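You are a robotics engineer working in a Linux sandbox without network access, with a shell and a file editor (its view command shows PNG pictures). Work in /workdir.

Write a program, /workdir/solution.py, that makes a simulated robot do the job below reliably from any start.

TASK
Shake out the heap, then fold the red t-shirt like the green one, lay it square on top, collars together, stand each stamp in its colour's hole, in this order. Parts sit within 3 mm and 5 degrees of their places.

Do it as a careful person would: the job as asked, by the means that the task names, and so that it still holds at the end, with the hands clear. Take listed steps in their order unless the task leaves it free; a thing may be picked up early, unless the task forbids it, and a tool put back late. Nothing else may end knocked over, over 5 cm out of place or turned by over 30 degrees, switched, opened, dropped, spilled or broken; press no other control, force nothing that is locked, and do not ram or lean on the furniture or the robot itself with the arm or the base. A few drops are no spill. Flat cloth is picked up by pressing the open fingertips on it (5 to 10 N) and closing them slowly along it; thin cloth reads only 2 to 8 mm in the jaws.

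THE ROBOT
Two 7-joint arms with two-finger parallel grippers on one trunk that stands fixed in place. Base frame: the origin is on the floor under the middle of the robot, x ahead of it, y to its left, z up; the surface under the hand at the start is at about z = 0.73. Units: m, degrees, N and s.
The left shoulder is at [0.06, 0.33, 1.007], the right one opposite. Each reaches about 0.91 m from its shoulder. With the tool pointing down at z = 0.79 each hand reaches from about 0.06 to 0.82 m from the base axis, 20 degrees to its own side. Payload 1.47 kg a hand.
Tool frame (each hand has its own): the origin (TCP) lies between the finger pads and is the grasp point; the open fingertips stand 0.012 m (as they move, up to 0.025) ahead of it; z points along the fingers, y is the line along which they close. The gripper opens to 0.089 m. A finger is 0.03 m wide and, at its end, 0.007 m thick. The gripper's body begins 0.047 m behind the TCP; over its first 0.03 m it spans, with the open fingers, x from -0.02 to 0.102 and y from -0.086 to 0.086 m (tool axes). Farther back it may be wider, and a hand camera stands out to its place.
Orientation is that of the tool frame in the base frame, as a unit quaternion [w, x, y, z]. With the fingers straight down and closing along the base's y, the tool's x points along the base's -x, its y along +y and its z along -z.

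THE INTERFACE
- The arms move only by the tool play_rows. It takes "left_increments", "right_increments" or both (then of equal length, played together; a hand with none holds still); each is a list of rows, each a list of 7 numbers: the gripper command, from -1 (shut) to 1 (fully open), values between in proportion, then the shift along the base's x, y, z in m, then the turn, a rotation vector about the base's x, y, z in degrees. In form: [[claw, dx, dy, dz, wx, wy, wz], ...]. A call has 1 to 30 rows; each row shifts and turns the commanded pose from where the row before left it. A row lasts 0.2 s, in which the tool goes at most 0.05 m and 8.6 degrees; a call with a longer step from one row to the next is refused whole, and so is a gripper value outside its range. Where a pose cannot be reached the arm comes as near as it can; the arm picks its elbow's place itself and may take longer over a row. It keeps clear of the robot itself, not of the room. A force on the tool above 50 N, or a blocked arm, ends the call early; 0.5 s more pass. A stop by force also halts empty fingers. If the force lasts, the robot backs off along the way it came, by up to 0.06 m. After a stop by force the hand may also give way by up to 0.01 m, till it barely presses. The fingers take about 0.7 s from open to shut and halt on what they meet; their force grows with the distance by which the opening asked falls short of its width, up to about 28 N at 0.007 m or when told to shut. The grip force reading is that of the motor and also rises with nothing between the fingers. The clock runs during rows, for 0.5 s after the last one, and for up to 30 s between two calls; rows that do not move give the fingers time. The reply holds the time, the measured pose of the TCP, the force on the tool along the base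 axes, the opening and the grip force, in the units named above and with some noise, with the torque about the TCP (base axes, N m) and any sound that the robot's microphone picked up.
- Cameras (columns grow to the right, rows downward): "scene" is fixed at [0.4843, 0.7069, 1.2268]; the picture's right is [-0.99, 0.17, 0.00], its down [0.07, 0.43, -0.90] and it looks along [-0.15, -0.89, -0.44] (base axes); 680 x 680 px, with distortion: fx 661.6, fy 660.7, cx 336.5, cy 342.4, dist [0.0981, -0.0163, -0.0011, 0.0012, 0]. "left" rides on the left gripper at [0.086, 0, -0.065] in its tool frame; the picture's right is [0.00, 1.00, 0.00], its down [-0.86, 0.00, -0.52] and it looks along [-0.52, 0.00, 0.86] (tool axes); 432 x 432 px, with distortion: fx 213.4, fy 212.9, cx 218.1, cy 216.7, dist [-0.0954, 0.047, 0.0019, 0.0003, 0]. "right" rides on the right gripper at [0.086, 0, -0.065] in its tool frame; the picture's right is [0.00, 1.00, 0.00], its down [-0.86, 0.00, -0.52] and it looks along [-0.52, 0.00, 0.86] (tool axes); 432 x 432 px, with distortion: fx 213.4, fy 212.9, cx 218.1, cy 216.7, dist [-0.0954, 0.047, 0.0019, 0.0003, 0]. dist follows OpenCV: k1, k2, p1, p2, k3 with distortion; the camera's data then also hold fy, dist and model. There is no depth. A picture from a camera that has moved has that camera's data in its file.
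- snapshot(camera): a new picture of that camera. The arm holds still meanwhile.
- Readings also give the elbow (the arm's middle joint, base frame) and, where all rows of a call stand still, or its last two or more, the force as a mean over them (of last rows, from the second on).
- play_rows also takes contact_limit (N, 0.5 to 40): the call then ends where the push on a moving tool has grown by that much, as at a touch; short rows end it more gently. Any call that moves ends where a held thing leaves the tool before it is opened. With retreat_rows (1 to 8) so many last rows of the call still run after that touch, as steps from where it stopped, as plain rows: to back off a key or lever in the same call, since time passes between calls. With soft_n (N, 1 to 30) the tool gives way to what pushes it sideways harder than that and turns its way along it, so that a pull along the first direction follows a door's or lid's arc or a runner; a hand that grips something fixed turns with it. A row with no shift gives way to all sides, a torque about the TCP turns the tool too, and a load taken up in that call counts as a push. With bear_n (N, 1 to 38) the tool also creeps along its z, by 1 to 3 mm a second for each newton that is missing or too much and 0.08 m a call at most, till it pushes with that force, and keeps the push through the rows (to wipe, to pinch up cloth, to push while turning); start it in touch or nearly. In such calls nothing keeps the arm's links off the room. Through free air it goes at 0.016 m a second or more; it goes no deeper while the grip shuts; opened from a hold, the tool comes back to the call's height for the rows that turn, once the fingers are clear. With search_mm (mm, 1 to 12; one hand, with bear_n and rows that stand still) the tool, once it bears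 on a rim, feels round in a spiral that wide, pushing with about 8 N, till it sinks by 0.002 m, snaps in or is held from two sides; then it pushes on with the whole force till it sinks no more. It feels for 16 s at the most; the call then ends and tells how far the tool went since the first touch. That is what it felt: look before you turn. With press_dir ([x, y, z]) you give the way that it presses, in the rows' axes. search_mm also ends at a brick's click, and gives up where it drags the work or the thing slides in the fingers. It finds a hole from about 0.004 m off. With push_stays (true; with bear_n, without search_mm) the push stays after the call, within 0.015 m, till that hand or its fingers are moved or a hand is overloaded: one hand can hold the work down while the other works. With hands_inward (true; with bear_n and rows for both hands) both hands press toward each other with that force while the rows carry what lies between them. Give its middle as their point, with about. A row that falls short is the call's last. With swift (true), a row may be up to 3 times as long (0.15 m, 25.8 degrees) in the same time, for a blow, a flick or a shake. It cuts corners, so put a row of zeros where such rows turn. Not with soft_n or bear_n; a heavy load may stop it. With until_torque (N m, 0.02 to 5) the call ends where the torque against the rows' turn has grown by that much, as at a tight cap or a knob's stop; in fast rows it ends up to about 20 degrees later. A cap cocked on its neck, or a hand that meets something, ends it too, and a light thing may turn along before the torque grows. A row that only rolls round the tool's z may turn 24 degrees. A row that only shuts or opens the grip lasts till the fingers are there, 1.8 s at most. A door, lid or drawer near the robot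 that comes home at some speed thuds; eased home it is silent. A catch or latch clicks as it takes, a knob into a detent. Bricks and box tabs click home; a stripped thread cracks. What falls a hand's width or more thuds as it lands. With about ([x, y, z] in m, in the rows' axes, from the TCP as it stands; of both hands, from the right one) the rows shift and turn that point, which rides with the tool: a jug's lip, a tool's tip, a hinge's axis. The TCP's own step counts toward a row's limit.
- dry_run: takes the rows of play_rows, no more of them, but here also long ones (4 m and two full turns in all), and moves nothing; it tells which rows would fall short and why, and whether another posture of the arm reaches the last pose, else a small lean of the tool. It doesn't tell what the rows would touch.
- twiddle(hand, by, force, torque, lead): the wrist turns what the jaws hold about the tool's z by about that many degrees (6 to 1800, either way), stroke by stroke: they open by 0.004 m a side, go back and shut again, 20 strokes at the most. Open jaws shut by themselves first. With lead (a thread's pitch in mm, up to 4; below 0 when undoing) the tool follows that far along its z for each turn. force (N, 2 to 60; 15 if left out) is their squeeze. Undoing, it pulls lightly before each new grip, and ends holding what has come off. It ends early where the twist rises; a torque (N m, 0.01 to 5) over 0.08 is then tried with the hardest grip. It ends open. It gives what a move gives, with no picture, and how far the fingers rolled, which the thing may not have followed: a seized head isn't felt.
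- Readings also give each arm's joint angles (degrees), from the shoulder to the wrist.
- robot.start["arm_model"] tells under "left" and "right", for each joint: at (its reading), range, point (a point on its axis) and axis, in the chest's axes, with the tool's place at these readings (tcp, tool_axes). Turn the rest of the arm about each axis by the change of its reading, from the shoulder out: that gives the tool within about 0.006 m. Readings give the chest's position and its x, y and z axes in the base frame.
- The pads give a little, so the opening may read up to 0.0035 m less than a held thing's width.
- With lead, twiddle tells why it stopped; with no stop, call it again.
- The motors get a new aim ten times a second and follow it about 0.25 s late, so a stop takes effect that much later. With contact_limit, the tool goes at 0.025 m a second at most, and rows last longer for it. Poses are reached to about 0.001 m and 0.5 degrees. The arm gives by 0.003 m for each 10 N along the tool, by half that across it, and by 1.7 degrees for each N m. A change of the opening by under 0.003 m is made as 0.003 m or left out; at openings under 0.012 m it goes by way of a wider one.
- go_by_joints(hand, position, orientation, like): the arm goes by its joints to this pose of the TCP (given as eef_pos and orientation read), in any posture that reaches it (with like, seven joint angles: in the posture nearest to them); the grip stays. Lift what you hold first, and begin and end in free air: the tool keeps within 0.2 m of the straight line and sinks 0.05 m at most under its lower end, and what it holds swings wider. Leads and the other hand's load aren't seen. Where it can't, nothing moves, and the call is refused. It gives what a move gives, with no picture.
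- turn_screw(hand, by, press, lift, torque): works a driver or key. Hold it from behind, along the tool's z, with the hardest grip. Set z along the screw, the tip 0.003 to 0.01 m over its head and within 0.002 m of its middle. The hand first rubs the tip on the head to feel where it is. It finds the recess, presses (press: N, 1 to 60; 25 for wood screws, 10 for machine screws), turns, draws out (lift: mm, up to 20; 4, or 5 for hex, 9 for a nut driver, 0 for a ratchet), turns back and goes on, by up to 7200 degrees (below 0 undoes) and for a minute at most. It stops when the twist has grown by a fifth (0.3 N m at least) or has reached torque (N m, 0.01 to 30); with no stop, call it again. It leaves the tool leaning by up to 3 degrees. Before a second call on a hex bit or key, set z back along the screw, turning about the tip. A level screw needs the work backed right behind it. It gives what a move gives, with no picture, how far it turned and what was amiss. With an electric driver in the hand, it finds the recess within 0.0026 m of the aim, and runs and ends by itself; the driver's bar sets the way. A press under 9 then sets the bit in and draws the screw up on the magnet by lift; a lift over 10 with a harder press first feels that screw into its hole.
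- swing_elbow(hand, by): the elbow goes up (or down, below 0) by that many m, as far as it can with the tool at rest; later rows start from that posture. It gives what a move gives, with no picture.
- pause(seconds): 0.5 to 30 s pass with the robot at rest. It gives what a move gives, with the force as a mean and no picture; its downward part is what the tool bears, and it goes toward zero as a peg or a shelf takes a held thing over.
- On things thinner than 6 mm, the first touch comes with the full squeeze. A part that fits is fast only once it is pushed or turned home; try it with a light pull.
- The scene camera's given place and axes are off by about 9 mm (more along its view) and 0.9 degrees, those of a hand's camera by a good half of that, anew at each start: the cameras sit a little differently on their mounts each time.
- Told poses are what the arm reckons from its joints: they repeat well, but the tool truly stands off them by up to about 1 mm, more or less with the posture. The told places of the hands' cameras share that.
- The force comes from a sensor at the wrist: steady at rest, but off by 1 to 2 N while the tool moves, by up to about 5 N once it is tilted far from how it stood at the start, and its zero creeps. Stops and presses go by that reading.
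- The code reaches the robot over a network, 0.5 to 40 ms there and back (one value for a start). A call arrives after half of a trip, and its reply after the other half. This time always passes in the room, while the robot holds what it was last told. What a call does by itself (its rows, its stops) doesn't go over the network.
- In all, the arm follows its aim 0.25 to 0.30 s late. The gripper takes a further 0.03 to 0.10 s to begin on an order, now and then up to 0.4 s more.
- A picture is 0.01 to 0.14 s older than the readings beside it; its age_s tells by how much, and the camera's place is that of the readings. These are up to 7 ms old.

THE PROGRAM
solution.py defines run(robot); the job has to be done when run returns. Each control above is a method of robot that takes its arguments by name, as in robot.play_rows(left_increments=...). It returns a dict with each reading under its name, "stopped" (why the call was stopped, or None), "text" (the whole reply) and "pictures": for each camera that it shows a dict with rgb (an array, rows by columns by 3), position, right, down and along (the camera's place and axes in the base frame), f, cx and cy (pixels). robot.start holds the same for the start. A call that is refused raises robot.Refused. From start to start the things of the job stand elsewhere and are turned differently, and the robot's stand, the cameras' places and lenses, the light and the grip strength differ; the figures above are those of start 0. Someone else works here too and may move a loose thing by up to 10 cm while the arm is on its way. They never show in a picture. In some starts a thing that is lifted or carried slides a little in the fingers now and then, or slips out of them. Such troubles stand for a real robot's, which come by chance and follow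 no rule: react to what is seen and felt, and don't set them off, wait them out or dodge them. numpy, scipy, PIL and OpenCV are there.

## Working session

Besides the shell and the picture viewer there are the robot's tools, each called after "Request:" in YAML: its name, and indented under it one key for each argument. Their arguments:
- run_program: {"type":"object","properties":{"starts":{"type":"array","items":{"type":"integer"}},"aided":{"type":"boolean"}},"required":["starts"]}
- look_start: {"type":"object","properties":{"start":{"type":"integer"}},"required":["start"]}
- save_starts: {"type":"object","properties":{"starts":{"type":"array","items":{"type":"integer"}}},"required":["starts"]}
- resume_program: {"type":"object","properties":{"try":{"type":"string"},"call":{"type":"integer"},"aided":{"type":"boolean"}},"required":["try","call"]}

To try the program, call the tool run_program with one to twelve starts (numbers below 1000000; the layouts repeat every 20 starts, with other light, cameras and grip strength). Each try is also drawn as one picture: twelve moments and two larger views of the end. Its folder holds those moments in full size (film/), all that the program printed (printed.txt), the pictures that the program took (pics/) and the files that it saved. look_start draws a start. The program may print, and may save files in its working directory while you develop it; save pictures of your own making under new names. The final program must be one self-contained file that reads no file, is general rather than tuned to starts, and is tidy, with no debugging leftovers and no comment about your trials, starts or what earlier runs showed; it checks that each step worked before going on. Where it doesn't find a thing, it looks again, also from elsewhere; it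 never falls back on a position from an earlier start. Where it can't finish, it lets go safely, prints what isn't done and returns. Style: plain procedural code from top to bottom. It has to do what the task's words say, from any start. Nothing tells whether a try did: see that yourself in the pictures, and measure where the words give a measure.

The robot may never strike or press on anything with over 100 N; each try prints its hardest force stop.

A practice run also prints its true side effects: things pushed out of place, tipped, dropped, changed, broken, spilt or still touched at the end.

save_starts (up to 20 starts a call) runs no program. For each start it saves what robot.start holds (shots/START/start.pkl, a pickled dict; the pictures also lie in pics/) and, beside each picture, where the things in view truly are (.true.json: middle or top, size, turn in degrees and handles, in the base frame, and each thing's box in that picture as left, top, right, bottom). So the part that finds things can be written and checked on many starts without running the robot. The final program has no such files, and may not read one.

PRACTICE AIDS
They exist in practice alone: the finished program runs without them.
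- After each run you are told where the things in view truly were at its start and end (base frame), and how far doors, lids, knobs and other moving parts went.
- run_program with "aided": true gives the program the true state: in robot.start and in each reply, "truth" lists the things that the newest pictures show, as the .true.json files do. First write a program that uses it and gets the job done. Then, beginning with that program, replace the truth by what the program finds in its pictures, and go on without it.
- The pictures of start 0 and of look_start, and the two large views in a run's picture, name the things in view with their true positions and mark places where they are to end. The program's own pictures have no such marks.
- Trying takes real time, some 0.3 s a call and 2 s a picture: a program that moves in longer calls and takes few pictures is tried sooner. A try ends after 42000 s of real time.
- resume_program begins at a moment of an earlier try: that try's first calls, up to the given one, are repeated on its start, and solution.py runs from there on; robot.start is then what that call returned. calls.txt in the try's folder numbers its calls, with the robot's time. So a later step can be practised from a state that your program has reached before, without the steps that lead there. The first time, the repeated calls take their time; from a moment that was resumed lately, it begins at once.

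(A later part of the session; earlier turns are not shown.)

```bash
cd /workdir; cat src/e_cloth.py
```

```text
# ---------------------------------------------------------------- handling cloth
#
# A hold is (place, closing direction, route). A route's rows are (x, y, height, turn): where the
# fingertips go after the pinch, how high over the table, and how far the hand has turned by then.

PINCH = 0.040
P = dict(opening=0.036, bite=0.036, lines=(0.101, 0.105), arc=0.8, sweep=0.025, drop=0.010, attempts=10, eager=1, side_ends=((0.18, 0), (-0.175, -8)), way='F', slack=16, tilts=(-12, 0, 12, 24), settle=10, calm=False)


def fingertips_at(xy, height, yaw, lean, width):
    cos, sin = heading(length(lean))
    return at(xy - 0.024 * sin * unit(lean), TABLE + height + 0.024 * cos + 0.012 * sin, yaw, lean, width)


def cloth_way(hand, hold, yaw, tilt, bed, opening):
    """The states of one hand: high over the cloth, coming down on it, shut on it, and along its route."""
    place, _, route = hold
    ahead = heading(yaw)
    lean = np.clip(1.3 * reach_lean(hand, place, TABLE + 0.08) @ ahead - tilt, -35, 35)
    corner = 0.007 * np.clip(lean / 14, -1, 1)
    states = [fingertips_at(place + corner * ahead, height, yaw, lean * ahead, width)
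              for height, width in ((0.13, opening), (0.09, opening), (bed + 0.024, opening), (bed, opening), (bed + 0.012, 0))]
    for *xy, height, turn in route:
        ahead = heading(yaw + turn)
        states.append(fingertips_at(xy + corner * ahead, height, yaw + turn, reach_lean(hand, xy, TABLE + height + 0.024) - tilt * ahead, 0))
    return np.array(states)


def cloth_plan(options, bed=0.001, slack=45, tilts=(0,), opening=0.036):
    """Of several options, each {hand: hold}, the plan that suits the arms best; or None."""
    plans = []
    for holds in options:
        ways, costs = {h: [] for h in holds}, {h: [] for h in holds}
        for h, hold in holds.items():
            for off in np.linspace(-slack, slack, 5):
                for yaw in (hold[1] + off - 90, hold[1] + off + 90):
                    for tilt in tilts:
                        ways[h].append(cloth_way(h, hold, yaw, tilt, bed, opening))
                        costs[h].append(3e-4 * abs(off) + 4e-4 * length(ways[h][-1][2, 4:6]))
        room, plan = best_plan(ways, costs)
        note('option', room, state['worth'], {h: (w[3], j.round()) for h, (w, j) in plan.items()})
        if room > 0:
            plans.append((state['worth'], plan, holds))
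    return max(plans, key=lambda entry: entry[0], default=(0, None, None))[1:]


def legs(plan, part, shifts=None):
    """The legs of `go` for a slice of a plan's states."""
    ways = {h: way[part] + (shifts[h] if shifts else 0) for h, (way, _) in plan.items()}
    return [dict(zip(ways, states)) for states in zip(*ways.values())]


def holding(hand):
    return state['aim'][hand][6] < 0.001 < reading(hand, 'width')


def pinch(shirt, plan, holds):
    """Pinches the cloth as planned, if it still lies as it was seen; tells whether all hands hold it."""
    if not begin_plan(plan) or not go(*legs(plan, slice(1, 2)), {'rows': 2}):
        return False
    for hand, (place, _, _) in holds.items():
        places = place + grid((-0.03, -0.03), (0.031, 0.031), 0.005)
        expected = length(places[..., None, :] - shirt['cloth']).min(-1) < CELL
        differ = np.mean(shows(snapshot(hand), places, TABLE + 0.004, 'red') != expected)
        note('differ', hand, differ)
        if differ > 0.3:
            return False
    near, low, raised = legs(plan, slice(2, 5))
    unloaded = {h: reading(h, 'force')[2] for h in plan}
    if not go(near, dict(low, rows=2)):
        return False
    for _ in range(3):
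        light = [h for h in plan if reading(h, 'force')[2] < unloaded[h] + 2]
        if light:
            go({h: at(z=state['aim'][h][2] - 0.0015) for h in light})
    shut = {h: at(z=state['aim'][h][2] + 0.002, width=0) for h in plan}
    return go(dict(shut, rows=2), {'rows': 2}, raised) and all(holding(h) for h in plan)


def let_go(onward):
    """Opens the hands, strokes the pinched edge over in each one's direction and leaves."""
    sweeps = {h: at(state['aim'][h][:2] + P['sweep'] * unit(way)) for h, way in onward.items()}
    go({h: at(width=0.028) for h in onward}, {'rows': 2}, sweeps)
    go_home(*onward)


def give_up_hold():
    """After a failed move: lays down on the free part of the table whatever is still held."""
    held = [h for h in HANDS if holding(h)][:1]
    others = [h for h in HANDS if h not in held]
    go({h: at(width=0.04) for h in others}, {'rows': 2})
    go_home(*others)
    for hand in held:
        if state['aim'][hand][2] > TABLE + 0.2 or state['aim'][hand][1] < strip_middle()[1] + 0.04:
            free = state['shirt place'] = work_pose()[:2] - 0.08
            for xy, z in ((state['aim'][hand][:2], 1.25), (free, 1.25), (free, TABLE + 0.08)):
                go({hand: at(xy, z, None, reach_lean(hand, xy, z))})
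        go({hand: at(width=0.04)}, {'rows': 2})
        go_home(hand)


def across_hands():
    return angle(state['aim']['left'][:2] - state['aim']['right'][:2])


def shake(hands):
    direction = heading(across_hands() - 90 if len(hands) == 2 else 50)
    strokes = [dict({h: at(state['aim'][h][:2] + side * direction) for h in hands}, step=0.14) for side in (0.05, -0.05, 0.05, -0.05, 0)]
    return go(*strokes, {'rows': P['settle'] if len(hands) == 2 else 1}, swift=True)


def handle(shirt, options, goal, hang=0, stretch=0.0, shaken=False, **planning):
    """Pinches the shirt and takes it along the best of the options' routes, which leave it near `goal`.

    With `hang`, so many rows of the route come after the shirt is stretched and shaken.
    Tells whether that went well; gives None where the arms can follow none of the routes.
    """
    plan, holds = cloth_plan(options, **planning)
    if plan is None:
        return None
    done = pinch(shirt, plan, holds)
    if done:
        state['shirt place'] = goal
    done = done and go(*legs(plan, slice(5, -hang or None)))
    if done and stretch:
        go(dict({h: at(state['aim'][h][:2] + side * stretch * heading(across_hands())) for h, side in zip(HANDS, (1, -1))}, step=0.005), contact_limit=2.5)
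        note('stretched', length(state['aim']['left'][:2] - state['aim']['right'][:2]))
    if done and hang:
        shifts = {h: np.r_[(state['aim'][h] - way[-hang - 1])[:2], np.zeros(5)] for h, (way, _) in plan.items()}
        done = all(holding(h) for h in plan) and (not shaken or shake(plan)) and go(*legs(plan, slice(-hang, None), shifts))
    if not done or not all(holding(h) for h in plan):
        give_up_hold()
        return False
    let_go({h: route[-1][:2] - route[-2][:2] for h, (_, _, route) in holds.items()})
    return True


# ---------------------------------------------------------------- spreading the shirt

def inward(shirt, tip):
    """The direction in which the cloth lies from a place on its rim."""
    return unit(shirt['cloth'][length(shirt['cloth'] - tip) < 0.035].mean(0) - tip)


def edge_hold(shirt, tip, route, depth=0.013):
    """A hold on the rim, whose route is given for the rim's place."""
    way_in = inward(shirt, tip)
    route = np.array(route, float)
    route[:, :2] += depth * heading(angle(way_in) + route[:, 3])
    return tip + depth * way_in, angle(way_in), route


def farthest(shirt, place):
    return shirt['rim'][np.argmax(length(shirt['rim'] - place))]


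def nearest(shirt, place):
    return shirt['rim'][np.argmin(length(shirt['rim'] - place))]


def rope_end():
    return np.array([0.46, max(work_pose()[1], 0.23) + 0.32])


def shake_into_rope(shirt, tips):
    """Shakes the shirt by one of some places on its rim and lays it down as a long rope."""
    start, end = rope_end() - (0.04, 0.53), rope_end()
    holds = [edge_hold(shirt, tip, [(*(2 * tip + start) / 3, 0.2, 0), (*start, 0.52, 0), (*(end - (0, 0.05)), 0.05, 0), (*end, 0.02, 0)]) for tip in tips]
    return handle(shirt, [{'left': hold} for hold in holds], end - (0, 0.21), hang=2, shaken=True, bed=0.003, slack=60)


def hang_and_lay(shirt, pairs, hanging, stretch, ends, aside=0.0, flip=None, calm=False):
    """Lifts the shirt by a pair of places (left, right), stretches and shakes it, and draws it out on the table.

    `hanging` is how far it hangs down, `ends` are where along the work area's first axis the hands may
    come down, and `flip` asks to turn the shirt over, or not to.
    """
    options, drop = [], hanging + 0.025
    for left, right in pairs:
        middle, half, line = (left + right) / 2, length(left - right) / 2, angle(left - right)
        trailing = local((*middle, line), shirt['cloth'].mean(0))[0]
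        for last, skew in ends:
            work = work_pose() + (0, 0, skew)
            turn = wrap(work[2] - line)
            if abs(turn) > 130 or flip not in (None, trailing * last > 0):
                continue
            first = last - np.sign(last) * (hanging + 0.04)
            high, start, low, end = placed(work, np.c_[(0.5 * first, first, last - 0.07 * np.sign(last), last), [aside] * 4])
            stations = [(middle + (high - middle) * share, 0.06 + (drop - 0.06) * share, turn * share) for share in np.linspace(0, 1, 5)]
            stations += [(start, drop - 0.02, turn), (low, 0.05, turn), (end, P['drop'], turn)]
            routes = [[(*(centre + side * half * heading(line + by)), height, by) for centre, height, by in stations] for side in (1, -1)]
            options.append({h: edge_hold(shirt, tip, route) for h, tip, route in zip(HANDS, (left, right), routes)})
    return handle(shirt, options, work_pose()[:2], hang=3, stretch=stretch, shaken=not calm, bed=0.002)


def apex_and_end(shirt):
    """For a shirt that was laid by two far corners: the corner that trailed, and the nearer of the two."""
    rim = shirt['rim']
    ends = [rim[np.argmax(local(work_pose(), rim) @ (0.5, side))] for side in (1, -1)]
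    apex = rim[np.argmin(rim @ heading(angle(ends[0] - ends[1]) - 90))]
    return apex, min(ends, key=lambda end: abs(length(end - apex) - 0.3))


def both_ways(a, b):
    return [(a, b), (b, a)]


def spreading_steps(shirt, history):
    """The steps that may spread the shirt further, the most promising first."""
    steps = []
    if shirt['collar'] is not None and shirt['area'] > 0.115:
        worth = {side: min(shirt['sleeves'][side], 0.21) - min(shirt['sleeves'][-side], 0.21) for side in shirt['hems']}
        steps += [('side', side) for side in sorted(worth, key=worth.get, reverse=True)]
    if len(shirt['hems']) == 2:
        steps.append(('hem', 0))
    if shirt['collar'] is not None:
        steps.append(('shoulders', 0))
    steps = [step for step in steps if history[-3:].count(step[0]) < 3 - (step[0] != 'side')]
    if history[-1] == 'diagonal' and shirt['area'] > 0.045:
        steps.append(('corner', 0))
    if history[-2:] == ['rope'] * 2:
        steps.append(('diagonal', 0))
    if history[-1] == 'rope':
        steps.append(('rope', 1))
    return steps + [('rope', 0)]


def spreading_step(shirt, step, side):
    """Takes one step; tells whether it went well, or gives None where the arms can't take it."""
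    if step == 'side':
        pair = nearest(shirt, shirt['hems'][side]), nearest(shirt, placed(shirt['collar'], SLEEVE * (side, 1)))
        return hang_and_lay(shirt, [pair], 0.41, 0.012, P['side_ends'], flip=len(shirt['print']) > 300, calm=P['calm'])
    if step == 'hem':
        return hang_and_lay(shirt, both_ways(*(nearest(shirt, hem) for hem in shirt['hems'].values())), 0.43, 0.025, [(-0.175, 0)], calm=P['calm'] > 1)
    if step == 'shoulders':
        pair = [nearest(shirt, placed(shirt['collar'], SHOULDER * (side, 1))) for side in (1, -1)]
        return hang_and_lay(shirt, both_ways(*pair), 0.40, 0.012, [(0.22, 0)])
    if step == 'corner':
        return hang_and_lay(shirt, both_ways(*apex_and_end(shirt)), 0.44, 0.04, [(0.24, 0)])
    if step == 'diagonal':
        tip = farthest(shirt, rope_end())
        return hang_and_lay(shirt, [(farthest(shirt, tip), tip)], 0.31, 0.04, [(0.135, 0)], aside=0.04)
    tip = farthest(shirt, rope_end() if side else shirt['cloth'].mean(0))
    return shake_into_rope(shirt, [tip] if side else [tip, farthest(shirt, tip)])


def lies_spread(shirt, patience):
    """Tells whether the shirt lies flat and face down in the work area, with its collar toward the tray."""
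    work, pose = work_pose(), shirt['pose']
    in_place = abs(wrap(pose[2] - work[2] + 183)) < 14 and length(placed(pose, CHEST) - work[:2]) < 0.08
    flat = shirt['misfit'] < 0.007 + 0.001 * patience and min(shirt['sleeves'].values()) > 0.175 - 0.01 * patience
    return in_place and flat and len(shirt['print']) < 300


def spread_shirt():
    """Shakes the shirt out till it lies spread; gives it as it lies then, or None."""
    history = ['']
    for attempt in range(P['attempts']):
        shirt = see_shirt()
        if shirt is None:
            return None
        survey(shirt)
        note('SHIRT', attempt, history[-1], 'area', shirt['area'], 'print', len(shirt['print']), shirt['pose'], 'misfit', shirt['misfit'], 'hems', list(shirt['hems']), 'collar', shirt['collar'] is not None, 'sleeves', *shirt['sleeves'].values())
        if lies_spread(shirt, P['eager'] * history.count('side')):
            return shirt
        for step, side in spreading_steps(shirt, history):
            done = spreading_step(shirt, step, side)
            note('STEP', step, done, side)
            if done is not None:
                history.append(step if done else step + ' failed')
                break
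    return None


# ---------------------------------------------------------------- folding

def fold_side(shirt, pose, side):
    """Folds one side, with its sleeve, over onto the back."""
    holds = []
    for point, way_in, line in zip((HEM + (0, 0.017), CUFF), ((-1, 0), (-1, -0.1)), P['lines']):
        tip = nearest(shirt, placed(pose, point * (side, 1)))
        way_in = unit(placed(pose, np.multiply(way_in, (side, 1))) - pose[:2])
        if length(tip - placed(pose, point * (side, 1))) > 0.02:
            way_in = inward(shirt, tip)
        place = tip + 0.011 * way_in
        across, up = local(pose, place) * (side, 1)
        radius = across - line
        route = [(*placed(pose, (side * (line + (radius - 0.012) * cos), up)), P['drop'] + 0.006 + P['arc'] * (radius - 0.02) * sin, 0)
                 for cos, sin in heading(np.array([40, 75, 110, 145, 180]))]
        holds.append((place, angle(way_in), np.array(route)))
    return handle(shirt, [dict(zip(HANDS, holds))], placed(pose, CHEST), slack=30)


def end_of(shirt, toward):
    """The pose of the middle of one end of the narrow shirt, that end's corners as seen from it, and the shirt's length."""
    box, size = box_of(shirt, toward)
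    rim = local(box, shirt['rim']) - (0, size[1] / 2)
    corners = np.array([rim[np.argmax(rim @ (1.3 * side, 1))] for side in (1, -1)])
    middle = np.array([corners[:, 0].mean(), 0])
    return np.r_[placed(box, middle + (0, size[1] / 2)), box[2]], corners - middle, size[1]


def end_holds(end, places, stations):
    """The holds that take two places (left, right) on an end, as seen from that end, along some stations.

    A station is (x, y, height, turn) for the middle of that end.
    """
    return {hand: (placed(end, place), end[2], np.array([(*placed((x, y, end[2] + turn), place), height, turn) for x, y, height, turn in stations]))
            for hand, place in zip(HANDS, places)}


def fold_in_half(shirt, toward):
    """Draws the narrow shirt within reach by its shoulders and lays them over onto its hem."""
    end, corners, span = end_of(shirt, toward)
    places = corners - [(0.013, P['bite'] / 2 - 0.014), (-0.013, P['bite'] / 2 - 0.014)]
    draw = max(min(placed(end, (0, -span))[1] - 0.26, end[1] - strip_middle()[1] + 0.04) / 0.94, -0.035)
    back = 0.328 - 1.4 * (P['bite'] - 0.036)
    stations = [(*placed(end, (0, up)), height, 0) for up, height in
                ((draw / 2, 0.07), (draw, 0.12), (draw - 0.086, 0.168), (draw - 0.196, 0.162), (draw - 0.281, 0.10), (draw - back, 0.028))]
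    options = [end_holds(end, pair, stations) for pair in both_ways(*places)]
    note('HALF', end, corners.ravel(), span, draw)
    return handle(shirt, options, placed(end, (0, draw - 0.275)), bed=0.001, opening=P['bite'], slack=P['slack'], tilts=P['tilts'])


def carry_to_pile(shirt, toward, pile):
    """Lifts the folded shirt by one end and lays it on the pile, the other end first."""
    way = 1 if P['way'] == 'F' else -1
    end, corners, _ = end_of(shirt, toward + 90 - 90 * way)
    turn, over = wrap(pile[2] + 90 + 90 * way - end[2]), placed(pile, (0, 0.10 * way))
    free = np.array([max(over[0], 0.4), max(end[1] - 0.1 * (way < 0), strip_middle()[1] + 0.12)])
    stations = [(*(end[:2] + (free - end[:2]) * share), 0.29 * rise, turn * by)
                for share, by, rise in ((0.1, 0, 0.33), (0.4, 0.3, 0.7), (0.7, 0.65, 0.93), (1, 1, 1))]
    stations += [(*placed(pile, (0, way * ahead)), height, turn)
                 for ahead, height in ((0.12, 0.28), (0.12, 0.24), (0.12, 0.24), (0.06, 0.195), (-0.05, 0.10), (-0.113, 0.045))]
    if way > 0:
        places = np.c_[corners[:, 0] - (0.014, -0.014), corners[:, 1] / 2 - 0.012]
        return handle(shirt, [end_holds(end, places, stations)], pile[:2], bed=0.004, slack=P['slack'], tilts=P['tilts'])
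    places = corners - [(0.013, 0.012), (-0.013, 0.012)]
    return handle(shirt, [end_holds(end, places[::-1], stations)], pile[:2], bed=0.002, opening=0.05, slack=P['slack'], tilts=P['tilts'])


def widths(shirt, toward):
    """How wide a narrow shirt is at several places along it."""
    box, size = box_of(shirt, toward)
    rim = local(box, shirt['rim'])
    return np.array([np.ptp(rim[np.abs(rim[:, 1] - up) < 0.004, 0]) for up in np.linspace(0.02 - size[1] / 2, size[1] / 2 - 0.04, 6)])


def fold_shirt():
    """Spreads the shirt, folds it and lays it on the green one; tells whether it lies there neatly."""
    shirt = spread_shirt()
    if shirt is None:
        return False
    pose = shirt['pose']
    for side in (1, -1):
        for _ in range(2):
            done = fold_side(shirt, pose, side)
            note('STEP', 'fold', done, side)
            shirt = see_shirt()
            if side > 0:
                fit, misfit = fit_part(shirt, pose, CORNER * (-1, 1))
                collar, collar_misfit = fit_part(shirt, pose, COLLAR[1:])
                foot = placed(fit, HEM * (-1, 1)) + 0.155 * heading(pose[2] - 90)
                note('REFIT', pose, fit, misfit, collar, collar_misfit)
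                if max(misfit, collar_misfit) < 0.007:
                    pose = np.r_[foot, angle(placed(collar, THROAT) - foot)]
                else:
                    pose = np.r_[placed(pose, (0.013, 0)), pose[2]]
            note('FOLDED', side, done, pose, box_of(shirt, pose[2]), widths(shirt, pose[2]))
            if done is not False:
                break
    for _ in range(2):
        done = fold_in_half(shirt, pose[2])
        note('STEP', 'half', done)
        shirt = see_shirt()
        note('FOLDED', 0, done, box_of(shirt, pose[2]), widths(shirt, pose[2]), len(shirt['print']))
        if done is not False or box_of(shirt, pose[2])[1][1] < 0.4:
            break
    if not done:
        return False
    for _ in range(2):
        pile = see_pile('green')
        note('PILE', pile)
        done = carry_to_pile(shirt, pose[2], pile[0])
        note('STEP', 'pile', done)
        if done is not False:
            break
        shirt = see_shirt()
    if done:
        note('LAID', done, see_pile('red'))
    return done
```

```bash
cd /workdir; cat src/f_stamps.py src/g_main.py; for f in dev/wrap.py dev/film.py dev/m_full.py dev/ids.py dev/build.sh dev/cfake.py dev/off.py dev/crep.py; do echo "#### $f"; cat $f; done
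```

```text
# ---------------------------------------------------------------- the stamps
#
# A stamp is (place, axis): where its middle is, and the direction from its foot to its knob.

PROFILE = np.array([(0.005, 0.0105), (0.038, 0.011), (0.042, 0.009), (0.048, 0.011), (0.053, 0.011), (0.059, 0.0065)])
UP = np.array([0, 0, 1.0])
CARRY_Z = TABLE + 0.13
STANDING_Z = TABLE + 0.052
LYING_Z = TABLE + 0.027


def match_stamp(picture, colour, place, axis):
    """How well a picture shows a stamp with this axis near a place, and just where."""
    z, step, reach = TABLE + (STAMP_HEIGHT / 2 if axis[2] else STAMP_RADIUS), 0.0005, 0.012
    circle = heading(np.arange(0, 360, 15)) @ np.linalg.svd([axis])[2][1:]
    surface = (PROFILE[:, :1, None] - STAMP_HEIGHT / 2) * axis + PROFILE[:, 1:, None] * circle
    for _ in range(2):
        rays = np.r_[place, z] + surface - picture['place']
        shadow = picture['place'][:2] + rays[..., :2] * (z - picture['place'][2]) / rays[..., 2:]
        low, high = shadow.min((0, 1)) - 0.005, shadow.max((0, 1)) + 0.005
        inside = np.zeros(grid(low, high, step).shape[:2], np.uint8)
        for part in np.round(8 * (np.concatenate([shadow[:-1], shadow[1:]], 1) - low)[..., ::-1] / step).astype(np.int32):
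            cv2.fillConvexPoly(inside, cv2.convexHull(part), 1, shift=3)
        outside = cv2.dilate(inside, cv2.getStructuringElement(cv2.MORPH_ELLIPSE, (15, 15))) - inside
        view = dye(picture, grid(low - reach, high + reach, step), z, colour)
        scores = cv2.matchTemplate(np.float32(view), np.float32(inside / inside.sum() - outside / outside.sum()), cv2.TM_CCORR)
        place = place - reach + step * np.argwhere(scores > scores.max() - 0.02).mean(0)
    return scores.max(), place, axis


def stamp_in(picture, colour, around, span):
    """The stamp of a colour that stands or lies near a place; or None."""
    places = grid(np.array(around) - span, np.array(around) + span, CELL)
    matches = []
    for patch in patches(shows(picture, places, TABLE + 0.02, colour)):
        points = places[patch]
        on_strip = np.all(np.abs(local(tray_pose(), points.mean(0)) - (-0.117, 0)) < (0.015, 0.14))
        if 0.0002 < len(points) * CELL ** 2 < 0.003 and not on_strip:
            line = np.r_[np.linalg.eigh(np.cov(points.T))[1][:, 1], 0]
            matches += [match_stamp(picture, colour, points.mean(0), axis) for axis in (UP, line, -line)]
    best = max(matches, key=lambda match: match[0] + 0.03 * match[2][2], default=(0,))
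    note('match', colour, [round(float(m[0]), 2) for m in matches])
    return best[1:] if best[0] > 0.4 else None


def find_stamps(colours):
    """The stamps of these colours that are on the table."""
    found = {}
    for shift in ((0, 0), (0, 0.14), (0.08, -0.08), (-0.2, 0.3), (0.12, 0.3)):
        picture = look('right', beside_tray() + shift, TABLE, 0.42)
        for colour in colours if picture else ():
            found[colour] = found.get(colour) or stamp_in(picture, colour, beside_tray() + shift, 0.25)
        if all(map(found.get, colours)):
            break
    for colour, stamp in found.items():
        picture = stamp and not stamp[1][2] and look('right', stamp[0], TABLE, 0.2)
        found[colour] = picture and stamp_in(picture, colour, stamp[0], 0.06) or stamp
    return {colour: stamp for colour, stamp in found.items() if stamp}


def in_its_hole(picture, colour):
    """Tells whether a hole shows its ring's colour, and about as brightly."""
    places = state['rings'][colour] + np.array([0.003, 0.006, 0.016])[:, None, None] * heading(np.arange(0, 360, 20))
    brightness = np.median(colours_at(picture, places, STRIP_Z).max(-1), 1)
    return shows(picture, places[:2], STRIP_Z, colour).mean() > 0.5 and brightness[0] > 0.7 * brightness[2]


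def sight_in():
    """Takes out what is left of the right camera's offset, from a ring as seen from two opposite sides."""
    hole, row = state['rings']['yellow'], tray_pose()[2]
    ways = [filled(at(hole, CLEAR_Z, yaw, (0, 0), WIDE), at(z=CARRY_Z - 0.02), at(yaw=yaw + turn)) for yaw in (row, row + 180) for turn in (-180, 180)]
    room, plan = best_plan({'right': ways})
    sightings = []
    if room > 0 and begin_plan(plan):
        for s in plan['right'][0][1:]:
            picture = go({'right': s}, {'rows': 2}) and snapshot('right')
            sightings.append(ring_near(picture, hole) if picture else None)
        note('sight in', room, sightings)
        if all(seen is not None for seen in sightings):
            state['mount']['right'][:3] += picture['axes'] @ np.r_[(sightings[0] - sightings[1]) / 2, 0]
    go_home('right')


def crowding(place, yaw, half_width, obstacles):
    """The cost of how near the open fingers come to other things."""
    beyond = np.abs(local((*place, yaw), obstacles)) - (half_width, 0.017)
    return 3 * max(0.012 - length(np.maximum(beyond, 0)).min(initial=1), 0)


def stamp_way(place, low, yaw, tilt, width, goal, goal_low, goal_yaw, goal_tilt):
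    """High up, in sight of the stamp, over it, at it, up again, round the tray's corner, over the goal and at the goal."""
    goal_yaw = yaw + wrap(goal_yaw - yaw)
    start, end = local(tray_pose(), np.array([place, goal]))
    corner, beside = placed(tray_pose(), [(min(start[0], -0.19), min(start[1], 0.23)), (min(end[0], -0.19), end[1])])
    high = at(place - 0.04 * (tilt > -20) * heading(yaw), CARRY_Z + 0.03, yaw, min(tilt, 0) * heading(yaw), width)
    return filled(high, at(z=STANDING_Z + 0.055), at(place, lean=tilt * heading(yaw)), at(z=low), at(z=CARRY_Z), at(corner),
                  at(beside, None, goal_yaw, goal_tilt * heading(goal_yaw)), at(goal), at(z=goal_low))


def take_stamp(colour, stamp, ways, costs):
    """Grips a stamp and carries it over the goal of the best of the ways; gives that way, or None."""
    tried = np.array([s[3] for s in state['grips'] if length(s[:2] - stamp[0]) < 0.02])
    costs = [cost + 2e-5 * abs(way[-1, 3] - way[0, 3]) + 0.01 * np.sum(np.abs(wrap(way[0, 3] - tried)) < 25) for way, cost in zip(ways, costs)]
    room, plan = best_plan({'right': ways}, {'right': costs})
    way = plan['right'][0][1:]
    state['grips'].append(way[2].copy())
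    note('stamp', colour, stamp, room, way[1], way[-1], plan['right'][1].round())
    if room < 0 or not begin_plan(plan) or not go({'right': way[0]}, {'rows': 2}):
        return None
    seen = stamp_in(snapshot('right'), colour, stamp[0], 0.06)
    note('close look', seen)
    if seen is None or length(seen[0] - stamp[0]) > 0.012 or abs(seen[1] @ stamp[1]) < 0.97:
        return None
    way[1:4, :2] += seen[0] - stamp[0]
    if go({'right': way[1]}) and go({'right': way[2], 'step': 0.02}, contact_limit=5) and go({'right': at(width=0)}):
        carry = [{'right': np.r_[s[:6], 0], 'step': 0.035} for s in way[3:-1]]
        if abs(reading('right', 'width') - 2 * STAMP_RADIUS) < 0.005 or abs(reading('right', 'width') - STAMP_HEIGHT) < 0.005:
            if go(*carry, {'rows': 2}) and holding('right'):
                return way
    if holding('right'):
        put_back(way)
    return None


def lower_stamp(z):
    """Lowers the held stamp till it touches; gives how far over the expected height the hand then is."""
    go({'right': at(z=z + 0.03)})
    go({'right': at(z=z - 0.008), 'step': 0.005}, contact_limit=3)
    return reading('right', 'eef_pos')[2] - z


def release_stamp():
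    go({'right': at(width=reading('right', 'width') + 0.016), 'rows': 3}, {'rows': 2}, {'right': at(z=CARRY_Z), 'step': 0.03})


def put_back(way):
    if state['aim']['right'][2] > STANDING_Z + 0.002:
        back = way[3:-1][:1 + np.argmin(length(way[3:-1, :2] - state['aim']['right'][:2]))][::-1]
        if go({'right': at(z=CARRY_Z)}, *[{'right': np.r_[s[:6], 0], 'step': 0.035} for s in back]):
            lower_stamp(way[2, 2])
    release_stamp()


def free_place():
    return placed(tray_pose(), (-0.27, 0.14))


def raise_stamp(colour, stamp, obstacles):
    """Brings a fallen stamp a step on: to the free table with its knob toward the arm, and there upright."""
    place, line = stamp[0], angle(stamp[1])
    free = free_place()
    inward_yaw = angle(shoulder('right')[:2] - free) + 25
    if length(place - free) < 0.06 and abs(wrap(line - inward_yaw)) < 30:
        goals = [(placed(tray_pose(), spot), line + turn) for spot in ((-0.27, 0.06), (-0.35, 0.07), (-0.23, -0.02)) for turn in range(-150, 180, 30)]
        ways = [stamp_way(place + 0.011 * heading(line), LYING_Z, line, -60, 0.04, goal, TABLE + 0.039, yaw, 30) for goal, yaw in goals]
        costs = [max(0.13 - length(obstacles - goal).min(initial=1), 0) for goal, _ in goals]
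    else:
        obstacles = np.r_[obstacles, placed(tray_pose(), along(0.145 * np.array([(1, 1), (1, -1), (-1, -1), (-1, 1), (1, 1)])))]
        grips = [(place + shift * heading(line + turn), line + turn, width, tilt) for turn, width in ((0, 0.036), (180, 0.036), (90, 0.072), (-90, 0.072))
                 for shift in (0, -0.008, 0.008) for tilt in (0, -15, 15)]
        ways = [stamp_way(spot, LYING_Z + 2e-4 * abs(tilt), yaw, tilt, width, free, LYING_Z, yaw - line + inward_yaw, tilt) for spot, yaw, width, tilt in grips]
        costs = [crowding(spot, yaw, width / 2 + 0.015, obstacles) + 0.2 * width + 0.3 * length(spot - place) + 2e-4 * abs(tilt) for spot, yaw, width, tilt in grips]
    way = take_stamp(colour, stamp, ways, costs)
    if way is not None:
        note('set down', lower_stamp(way[-1, 2]))
        release_stamp()
    return way is not None


def seat_stamp(colour, stamp, obstacles):
    """Stands an upright stamp in its hole; tells whether it went straight in."""
    hole, row = state['rings'][colour], tray_pose()[2]
    grips = [(yaw, tilt, end) for yaw in range(0, 360, 15) for tilt in (0, -12, 12, -24, 24) for end in (row, row + 180)]
    ways = [stamp_way(stamp[0], STANDING_Z, yaw, tilt, 0.044, hole, STANDING_Z + 0.004, end, tilt) for yaw, tilt, end in grips]
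    way = take_stamp(colour, stamp, ways, [crowding(stamp[0], yaw, 0.036, obstacles) + 3e-5 * tilt ** 2 for yaw, tilt, _ in grips])
    if way is None:
        return False
    picture = snapshot('right')
    seen = ring_near(picture, hole)
    note('hole', hole, seen)
    if seen is None or shows(picture, seen + 0.016 * heading(np.arange(0, 360, 20))[None], STRIP_Z, colour).mean() < 0.5:
        put_back(way)
        return False
    state['rings'] = {name: ring + seen - hole for name, ring in state['rings'].items()}
    go({'right': at(seen, way[-1, 2] + 0.03)}, {'rows': 2})
    note('off', reading('right', 'eef_pos')[:2] - seen)
    go({'right': at(2 * seen - reading('right', 'eef_pos')[:2])})
    over = lower_stamp(way[-1, 2])
    note('depth', over)
    straight_in = over < 0.004
    if not straight_in:
        search = {'search_mm': 6} if over > 0.016 else {}
        call('play_rows', right_increments=[[-1, 0, 0, 0, 0, 0, 0]] * 6, bear_n=8, press_dir=[0, 0, -1], **search)
        state['aim']['right'] = measured('right', state['aim']['right'])
        over = reading('right', 'eef_pos')[2] - way[-1, 2]
        note('depth', over)
    if over > 0.008:
        put_back(way)
    else:
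        release_stamp()
    return straight_in


def stand_stamps():
    """Stands the stamps in their holes, from the near end of the row on; gives the colours that are still out."""
    missing, failures = COLOURS[::-1], []
    for attempt in range(24):
        picture = find_tray()
        if picture is None:
            break
        missing = [colour for colour in COLOURS[::-1] if not in_its_hole(picture, colour)]
        stamps = find_stamps(missing) if missing else {}
        note('stamps', missing, stamps)
        if not stamps:
            break
        if attempt == 0:
            sight_in()
        rank = {colour: failures.count(colour) // 2 + (0 if axis[2] else 0.1 + length(place - free_place())) for colour, (place, axis) in stamps.items()}
        for colour in sorted(rank, key=rank.get):
            stamp = stamps.pop(colour)
            circle = STAMP_RADIUS * heading(np.arange(0, 360, 30))
            obstacles = np.reshape([place + shift * axis[:2] + circle for place, axis in stamps.values() for shift in (-0.017, 0.017)], (-1, 2))
            done = seat_stamp(colour, stamp, obstacles) if stamp[1][2] else raise_stamp(colour, stamp, obstacles)
            go_home('right')
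            if not done:
                failures.append(colour)
            if not done or not stamp[1][2]:
                break
    return missing


# ---------------------------------------------------------------- the job

def get_ready(robot):
    """Brings both hands home, finds the tray and the wall and sets the cameras right."""
    start = robot.start
    state.update(robot=robot, reply=start, model=start['arm_model'], chest=np.array(start['chest position']),
                 mount={h: np.zeros(6) for h in HANDS}, white={}, grips=[], began=time.time())
    state['aim'] = {h: measured(h, at(yaw=0, width=WIDE)) for h in HANDS}
    state['wall'] = shoulder('right')[1] - 0.15
    for hand, side in zip(HANDS, (-1, 1)):
        unwind = 40 * side * np.sign(reading(hand, 'joint angles')[6])
        go({hand: at(HOME[hand][:2], HOME[hand][2], state['aim'][hand][3] + unwind)})
    for hand in HANDS[::-1]:
        if not any(('rings' in state and tries == 0 or find_tray()) and calibrate(hand) for tries in range(3)):
            return False
    state['wall'] = find_wall()
    note('wall', state['wall'])
    return True


#### dev/wrap.py
# ================= development only
import pickle as _pickle
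np.set_printoptions(precision=4, suppress=True, linewidth=250)
def note(*a):
    with open('log.txt', 'a') as f:
        print('  *', *[round(v, 4) if isinstance(v, float) else v for v in a], file=f)
class Logged:
    def __init__(s, robot):
        s.robot, s.start, s.Refused, s.n, s.t, s.truth = robot, robot.start, robot.Refused, 0, robot.start.get('t', 0), {}
        s.keep(robot.start)
        note('began', time.time())
    def keep(s, r):
        for th in r.get('truth', []):
            s.truth[th['name']] = th
    def __getattr__(s, name):
        def f(**kw):
            t = time.time()
            try:
                r = getattr(s.robot, name)(**kw)
            except s.Refused as e:
                note('REFUSED', name, e); raise
            s.n += 1
            s.keep(r)
            with open('calls.pkl', 'ab') as o:
                _pickle.dump((name, kw, {k: v for k, v in r.items() if k != 'pictures'}, {k: state.get(k) for k in ('mount', 'white', 'wall', 'rings')}), o)
            with open('log.txt', 'a') as o:
                if 't' in r:
                    n = max([len(v) for k, v in kw.items() if k.endswith('increments')] + [0])
                    print('#%d %s n=%d t=%.1f dt=%.1f real=%.0f' % (s.n, name, n, r['t'], r['t'] - s.t, time.time() - t),
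                          *[f"| {h[0]} {np.array(r[h+'_eef_pos'])} w={r[h+'_width']} F={r[h+'_force']} J={np.round(r[h+'_joint angles']).astype(int).tolist()}"
< truncated lines 285-300 >
...eback.format_exc()[-300:])
    note('ended', time.time())
#### dev/film.py
def peek(tag, *cameras):
    for camera in cameras or ('scene',):
        note('PEEK', tag)
        state['robot'].snapshot(camera=camera)
_let_go, _go, _shake, _carry, _see, _pile = let_go, go, shake, carry_to_pile, see_shirt, see_pile
def let_go(onward):
    peek('held')
    _let_go(onward)
def shake(hands):
    done = _shake(hands)
    peek('hang')
    return done
def go(*legs, **options):
    if state.get('film') and len(legs) > 4 and all(holding(h) for h in HANDS):
        cuts = [0] + [c for c in state['film'] if c < len(legs)] + [len(legs)]
        for a, b in zip(cuts, cuts[1:]):
            if not _go(*legs[a:b], **options):
                return False
            if b < len(legs):
                peek('way', 'scene', 'left')
        return True
    return _go(*legs, **options)
def carry_to_pile(*a):
    state['film'] = (6,)
    done = _carry(*a)
    state['film'] = None
    return done
def truth():
    t = state['robot'].truth.get('red t-shirt')
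    note('TRUE', t and {k: v for k, v in t.items() if k not in ('name', 'box')})
def see_shirt():
    shirt = _see()
    note('SEEN', 'shirt'); truth()
    return shirt
def see_pile(tint):
    pile = _pile(tint)
    note('SEEN', tint); truth()
    return pile
#### dev/m_full.py
LANES = [0, 1, 2, 3, 5, 6, 7, 8, 9, 10, 13, 18]
def job(robot):
    k = which(robot)
    i = LANES.index(k) if k in LANES else k
    P.update(way='FC'[i % 2], calm=(0, 1, 2)[i // 2 % 3], bite=(0.036, 0.046)[i // 6 % 2], attempts=10)
    note('P', P)
    if get_ready(robot):
        done = fold_shirt()
        print('shirt', done)
        if done:
            print('missing', stand_stamps())
def run(robot):
    guarded(job, robot)
#### dev/ids.py
IDS = {0: [0.3886, 0.0458, 1.0585, 0.3454, -0.3074, 0.9993], 1: [0.389, 0.043, 1.0975, 0.3915, -0.2467, 1.0209], 2: [0.3879, 0.0538, 1.0764, 0.3965, -0.3292, 1.0828], 3: [0.3856, 0.0679, 1.095, 0.4252, -0.3401, 1.0687], 4: [0.4532, 0.0911, 1.0097, 0.4329, -0.3128, 1.0463], 5: [0.3885, 0.0482, 1.0696, 0.3614, -0.3307, 1.0962], 6: [0.3895, 0.0411, 1.0727, 0.4519, -0.364, 1.0583], 7: [0.4598, 0.0507, 1.0012, 0.3957, -0.2399, 1.0878], 8: [0.4965, 0.0817, 0.989, 0.4352, -0.3103, 1.0589], 9: [0.4596, 0.0535, 1.0159, 0.4474, -0.4115, 1.0535], 10: [0.4573, 0.0714, 1.0444, 0.3926, -0.2449, 1.0711], 11: [0.3881, 0.0495, 1.0962, 0.4063, -0.3463, 1.0261], 12: [0.3902, 0.0356, 1.0975, 0.4439, -0.3675, 0.9922], 13: [0.4546, -0.0864, 1.0095, 0.3798, -0.5429, 1.0961], 14: [0.462, 0.0205, 1.097, 0.411, -0.3662, 1.0807], 15: [0.4436, 0.1321, 1.015, 0.4038, -0.2278, 1.0848], 16: [0.4513, 0.1027, 1.0211, 0.4144, -0.3021, 1.0583], 17: [0.4627, 0.0111, 1.0053, 0.3567, -0.3656, 1.0957], 18: [0.3899, 0.0323, 1.0977, 0.3737, -0.2731, 1.0704], 19: [0.3848, 0.0726, 1.0887, 0.377, -0.2687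, 1.0864]}
def which(robot):
    v = np.array(list(robot.start['left_eef_pos']) + list(robot.start['right_eef_pos']))
    return min(IDS, key=lambda k: np.linalg.norm(v - IDS[k]))
#### dev/build.sh
#!/bin/bash
# build.sh main.py : development build
cd /workdir; cat src/*.py dev/wrap.py "$@" > solution.py; python3 -m py_compile solution.py
#### dev/cfake.py
"""Kinematic robot + a crude one-layer cloth + flat-shaded pictures: for code paths only."""
import sys; sys.path.insert(0, '/workdir/dev')
import off
from kfake import *
from scipy.spatial import Delaunay
WHITE = np.array([200., 195, 185])
def paint(t, v=0.55): return tuple(float(x) for x in np.array(dict(zip(COLOURS, TINTS), wood=WOOD, white=np.ones(3) / 3)[t]) * 3 * WHITE * v)
class CFake(KFake):
    def __init__(s, k, seed=0, flat=None):
        super().__init__(k)
        s.dy = -0.2 * (k == 13); rng = np.random.default_rng(seed)
        rim = along(np.r_[OUTLINE, OUTLINE[:1]], 0.02); poly = OUTLINE.astype(np.float32)
        G = grid((-0.24, 0.0), (0.25, 0.44), 0.02).reshape(-1, 2)
        G = G[[cv2.pointPolygonTest(poly, tuple(map(float, p)), True) > 0.011 for p in G]]
        s.uv = np.r_[rim, G]; T = Delaunay(s.uv + rng.normal(0, 1e-5, s.uv.shape)).simplices
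        s.T = T[[cv2.pointPolygonTest(poly, tuple(map(float, p)), True) > 0.0005 for p in s.uv[T].mean(1)]]
        E = np.unique(np.sort(np.r_[s.T[:, :2], s.T[:, 1:], s.T[:, ::2]], 1), axis=0)
        n = len(s.uv); s.E = E; s.L = length(s.uv[E[:, 0]] - s.uv[E[:, 1]])
        D = np.zeros((len(E), n)); D[np.arange(len(E)), E[:, 0]] = 1; D[np.arange(len(E)), E[:, 1]] = -1
        import scipy.sparse as sp
        s.k = 150.; s.Dt = sp.csr_matrix(D.T); s.A = np.eye(n) + s.k * D.T @ D
        s.pins = {}; s.factor()
        if flat is not None:
            s.x = np.c_[placed(flat, s.uv), np.full(n, TABLE)]
        else:
            p = s.uv - (0, 0.2)
            for _ in range(3):
                d = heading(rng.uniform(0, 360)); c = np.median(p @ d); p = p - 2 * np.maximum(p @ d - c - 0.02, 0)[:, None] * d
            s.x = np.c_[p - p.mean(0) + (0.42, 0.155 + s.dy), np.full(n, TABLE)]
        s.v = np.zeros((n, 3)); s.awake = 0; s.cost = 0; s.film = []; s.prev = {}
    def factor(s):
        s.idx = np.concatenate([p[0] for p in s.pins.values()] + [np.zeros(0, int)]).astype(int)
        A = s.A.copy(); A[s.idx, s.idx] += 3000; s.inv = np.linalg.inv(A).astype(np.float32)
    def force(s, h): return 0
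    def width(s, h): return s.w[h] if s.w[h] > 0.005 else 0.004 * (h in s.pins)
    def row(s, kw):
        for h in HANDS:
            if s.w[h] < 0.005 and s.prev.get(h, (0, 0, 1))[2] >= 0.005:
                q = s.R[h].inv().apply(s.x - s.p[h])
                idx = np.where((np.abs(q[:, 0]) < 0.017) & (np.abs(q[:, 1]) < 0.019) & (q[:, 2] < 0.04) & (q[:, 2] > 0))[0]
                if len(idx): s.pins[h] = idx, q[idx] * (1, 0.9, 1); s.factor()
            if s.w[h] > 0.005 and h in s.pins: del s.pins[h]; s.factor()
        now = {h: s.R[h].apply(q) + s.p[h] for h, (i, q) in s.pins.items()}
        s.awake = 6 if s.pins else s.awake - 1
        if s.awake > 0:
            s.cost += 0.2; goal = np.concatenate(list(now.values()) + [np.zeros((0, 3))]); was = s.x[s.idx].copy(); N = 12; dt = 0.2 / N
            for i in range(N):
                y = s.x + dt * s.v * 0.95 + (0, 0, -9.8 * dt * dt); x = y.copy(); tgt = was + (goal - was) * (i + 1) / N; f = np.zeros_like(x)
                for it in range(8):
                    d = x[s.E[:, 0]] - x[s.E[:, 1]]; l = length(d) + 1e-9
                    b = y + f + s.k * (s.Dt @ (d * (s.L / l)[:, None])); b[s.idx] += 3000 * tgt
                    x = s.x + s.inv @ (b - s.A @ s.x - np.bincount(s.idx, minlength=len(x))[:, None] * 3000 * s.x).astype(np.float32)
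                    f[:, 2] = np.maximum(f[:, 2] + (TABLE - x[:, 2]) * 1.0, 0)
                    t = f[:, :2] - (x - s.x)[:, :2]; f[:, :2] = t * np.minimum(1, 0.6 * f[:, 2] / (length(t) + 1e-12))[:, None]
                x[:, 2] = np.maximum(x[:, 2], TABLE)
                s.v = (x - s.x) / dt; s.x = x
        else: s.v *= 0
        s.prev = {h: (0, 0, s.w[h]) for h in HANDS}
        if kw.get('contact_limit') and len(s.pins) == 2:
            m = [s.uv[s.pins[h][0]].mean(0) for h in HANDS]
            if length(now['left'].mean(0) - now['right'].mean(0)) > length(m[0] - m[1]): return 'touch'
    def snapshot(s, camera):
        p = s.camera(camera); p['place'] = p['position']; p['axes'] = np.array([p['right'], p['down'], p['along']])
        im = np.zeros((432, 432, 3), np.uint8); im[:] = paint('wood')
        def fill(xy, z, col):
            px = project(p, xy, z)
            if px.min() > -2000: cv2.fillPoly(im, [np.round(px * 16).astype(np.int32)], col, cv2.LINE_AA, 4)
        box = lambda c, a, b: along(np.array(c) + np.array([(-a, -b), (a, -b), (a, b), (-a, b), (-a, -b)]), 0.02)
        disc = lambda c, r: np.array(c) + r * heading(np.arange(0, 360, 10))
        fill(box((0.367, -0.128 + s.dy), 0.145, 0.025), STRIP_Z, paint('white', 1))
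        for i, c in enumerate(COLOURS): fill(disc((0.482 - 0.0462 * i, -0.128 + s.dy), 0.02), STRIP_Z, paint(c))
        fill(box((0.367, -0.268 + s.dy), 0.108, 0.088), STRIP_Z - 0.004, paint('green')); fill(disc((0.325, -0.268 + s.dy), 0.04), STRIP_Z, paint('white', 1))
        X = s.x[s.T]; U = s.uv[s.T]
        cr = lambda a: (a[:, 1, 0] - a[:, 0, 0]) * (a[:, 2, 1] - a[:, 0, 1]) - (a[:, 1, 1] - a[:, 0, 1]) * (a[:, 2, 0] - a[:, 0, 0])
        front = cr(X) * cr(U) < 0; flake = front & (length(U.mean(1) - (0, 0.26)) < 0.045)
        for i in np.argsort(flake): fill(X[i, :, :2], X[i, :, 2] + 0.004, paint('white', 1) if flake[i] else paint('red', 0.5 if front[i] else 0.35))
        for side in (1, -1):
            c = np.array([(a, side * (s.w[camera] / 2 + b), c) for a in (-0.015, 0.015) for b in (0, 0.012) for c in (-0.03, 0.018)])
            c = s.R[camera].apply(c) + s.p[camera]; px = project(p, c[:, :2], c[:, 2]); px = px[px.min(1) > -2000]
            if len(px) > 2: cv2.fillConvexPoly(im, cv2.convexHull(px.astype(np.int32)), (25, 25, 25))
        p['rgb'] = im
        if s.p[camera][2] > 1.0: s.film.append(im[..., ::-1].copy())
        return dict(pictures={camera: p})
def start(k, seed=0, flat=None):
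    r = CFake(k, seed, flat); st = r.start
    state.clear(); state.update(model=st['arm_model'], chest=np.array(st['chest position']))
    state.update(robot=r, reply=r.reply(), model=st['arm_model'], chest=np.array(st['chest position']), mount={h: np.zeros(6) for h in HANDS},
                 white={h: WHITE for h in HANDS}, wall=-0.484 + r.dy, began=time.time(), grips=[],
                 rings={c: np.array((0.482 - 0.0462 * i, -0.128 + r.dy)) for i, c in enumerate(COLOURS)})
    state['aim'] = {h: measured(h, at(yaw=0, width=WIDE)) for h in HANDS}
    for h in HANDS:
        swing(h, *home(h))
    return r
def verbose(*a):
    print(*[round(v, 4) if isinstance(v, float) else v for v in a], flush=True)
if __name__ == '__main__':
    k, seed = int(sys.argv[1]), int(sys.argv[2])
    show = ('SHIRT', 'STEP', 'FOLDED', 'PILE', 'LAID', 'stretched', 'option', 'REFIT')
    off.note = lambda *a: verbose(*(a[:3] if a[0] == 'option' else a)) if a[0] in show else None
    flat = [float(v) for v in sys.argv[3:]] or None
    P.update(eval(os.environ.get('P', '{}')))
    r = start(k, seed, flat); t = time.time()
    da = off.spreading_step
    def cheat(shirt, step, side):
        ok = da(shirt, step, side)
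        if ok and step in ('side', 'hem', 'shoulders'):
            x = r.x[:, :2] - r.x[:, :2].mean(0); fits = []
            for m in (1, -1):
                u = (r.uv - r.uv.mean(0)) * (m, 1)
                th = np.degrees(np.arctan2((u[:, 0] * x[:, 1] - u[:, 1] * x[:, 0]).sum(), (u * x).sum())) + 90
                fits.append(placed((*r.x[:, :2].mean(0), th), u))
            r.x[:, :2] = min(fits, key=lambda f: length(f - r.x[:, :2]).mean())
        return ok
    off.spreading_step = cheat
    try: fold_shirt()
    finally:
        print('cloth s', round(r.cost), 'robot s', round(r.r['t']), 'real', round(time.time() - t), 'worst', np.min(r.worst, 0)[:3], np.max(r.worst, 0)[3])
        sheet([r.film[i:i + 7] for i in range(0, len(r.film), 7)], '/workdir/tmp/f%d.png' % seed, 260)
#### dev/off.py
"""Offline access to the program's functions and to saved pictures."""
import sys, glob, json, pickle, os
sys.path.insert(0, '/workdir/dev')
import numpy as np, cv2
np.set_printoptions(precision=4, suppress=True, linewidth=220)
def note(*a, **k): pass
for _f in sorted(glob.glob('/workdir/src/*.py')):
    exec(compile(open(_f).read(), _f, 'exec'))
from sheet import sheet
def load(path, mount=np.zeros(6)):
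    path = path[:-4] if path.endswith('.png') else path
    p = json.load(open(path + '.json'))
    p = {k: (np.array(v) if isinstance(v, list) else v) for k, v in p.items()}
    p['rgb'] = cv2.imread(path + '.png')[:, :, ::-1].copy()
    p['told'] = p['position'], np.array([p['right'], p['down'], p['along']])
    return corrected(p, mount)
def bgr(rgb, gain=None):
    gain = gain or 130 / max(np.percentile(rgb.max(-1), 70), 1)
    return np.clip(rgb[..., ::-1] * gain, 0, 255).astype(np.uint8).copy()
def calls(d):
    f = open(d + '/calls.pkl', 'rb'); out = []
    while True:
        try: out.append(pickle.load(f))
        except EOFError: return out
def shots(d):
    """{call number: picture as the program had it (with 'truth')}"""
    cs = calls(d); files = [f for f in sorted(glob.glob(d + '/pics/*.png'), key=lambda f: int(os.path.basename(f).split('_')[0])) if '/000_' not in f]
    out = {}
    snaps = [(i + 1, c) for i, c in enumerate(cs) if c[0] == 'snapshot']
    for (n, c), f in zip(snaps, files):
        cam = c[1]['camera']; st = c[3]
        p = load(f, st['mount'].get(cam, np.zeros(6))); p['white'] = (st['white'] or {}).get(cam); p['cam'] = cam
        p['truth'] = {t['name']: t for t in c[2].get('truth', [])}; p['rings'] = st['rings']
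        out[n] = p
    return out
def use_model(k):
    st = pickle.load(open(f'/workdir/shots/{k % 20}/start.pkl', 'rb'))
    state.update(reply=st, model=st['arm_model'], chest=np.array(st['chest position']), wall=-0.48 - 0.2 * (k % 20 == 13))
    state['aim'] = {h: measured(h, at(yaw=0, width=WIDE)) for h in HANDS}
    return st
#### dev/crep.py
"""Sheet of the shirt as seen after each step: crep.py RUN size first last lanes..."""
import sys, re; sys.path.insert(0,'/workdir/dev')
from off import *
def events(d):
    out, last, step, tag = [], None, 'heap', None
    for line in open(d + '/log.txt'):
        m = re.match(r'#(\d+) SNAP (\w+)', line)
        if m:
            last = int(m[1])
            if tag: out.append((last, 'peek ' + tag + ' ' + m[2])); tag = None
        elif '* PEEK' in line: tag = line.split()[2]
        elif '* STEP' in line: w = line.split(); step = w[2] + ('' if w[3] == 'True' else ' X')
        elif '* SEEN' in line: out.append((last, 'seen ' + line.split()[2] + ' ' + step)); step = '?'
    return out
def topview(p, label, centre, half=0.33, z=0.734, res=0.0015, marks=True):
    lo, hi = np.array(centre) - half, np.array(centre) + half
    im = bgr(colours_at(p, grid(lo, hi, res), z))[::-1, ::-1].copy()
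    pix = lambda q: np.round(np.c_[(hi[1] - q[:, 1]) / res, (hi[0] - q[:, 0]) / res]).astype(np.int32)
    t = p['truth'].get('red t-shirt')
    if t and marks and 'own_corners' in t:
        for q, c in zip(pix(np.array(t['own_corners'] + [t['neck']])), [(255, 255, 0)] * 2 + [(0, 255, 0)] * 2 + [(255, 0, 0)]): cv2.circle(im, tuple(q), 4, c, -1)
        label += ' %.0f%%' % (100 * t['lies_open'])
    cv2.putText(im, label, (3, 24), 0, 0.85, (0, 255, 255), 2)
    return im, pix
if __name__ == '__main__':
    run, size, a, b = sys.argv[1], *map(int, sys.argv[2:5]); rows = []
    for k in sys.argv[5:]:
        d = f'runs/{run}_start{k}'; S = shots(d); ev = [e for e in events(d) if e[1].startswith('seen shirt')]
        rows.append([topview(S[n], f'{k}#{n} ' + lab[11:], (0.49, 0.27 - 0.15 * (int(k) % 20 == 13)), 0.36)[0] for n, lab in ev[a:b]])
    sheet(rows, 'tmp/a.png', size)
```

```bash
cd /workdir; ls runs tmp | head -150
```

```text
runs:
002_start1
003_start0
004_start0
004_start1
004_start11
004_start3
004_start5
005_start0
005_start1
005_start11
005_start13
005_start15
005_start16
005_start17
005_start2
005_start3
005_start4
005_start5
005_start6
006_start13
006_start33
007_start0
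007_start1
007_start2
007_start3
007_start4
007_start5
008_start13
008_start15
008_start9
009_start0
009_start1
009_start10
009_start13
009_start15
009_start2
009_start4
009_start5
009_start6
009_start7
009_start8
009_start9
010_start21
010_start22
010_start23
010_start24
010_start26
010_start27
010_start29
010_start30
010_start32
010_start34
010_start53
010_start8
011_start0
011_start1
011_start10
011_start13
011_start2
011_start3
011_start4
011_start5
011_start6
011_start7
011_start8
011_start9
012_start11
012_start12
012_start14
012_start15
012_start16
012_start17
012_start18
012_start19
012_start20
012_start21
012_start24
012_start33
013_start0
013_start1
013_start10
013_start13
013_start18
013_start2
013_start3
013_start5
013_start6
013_start7
013_start8
013_start9

tmp:
a.png
c1.py
c10.py
c11.py
c12.py
c13.py
c14.py
c15.py
c16.py
c17.py
c18.py
c19.py
c2.py
c20.py
c3.py
c4.py
c5.py
c6.py
c7.py
c8.py
c9.py
f1.png
f2.png
f3.png
f4.png
f5.png
j1.py
j2.py
log.txt
m_left.png
m_right.png
m_scene.png
ms.py
o1
o1.txt
o2
o2.txt
old012.pkl
s1.py
s10.py
s11.py
s12.py
s13.py
s14.py
s15.py
s2.py
s3.py
s4.py
s5.py
s6.py
s7.py
s8.py
s9.py
src012
src013
states011.pkl
states012.pkl
```

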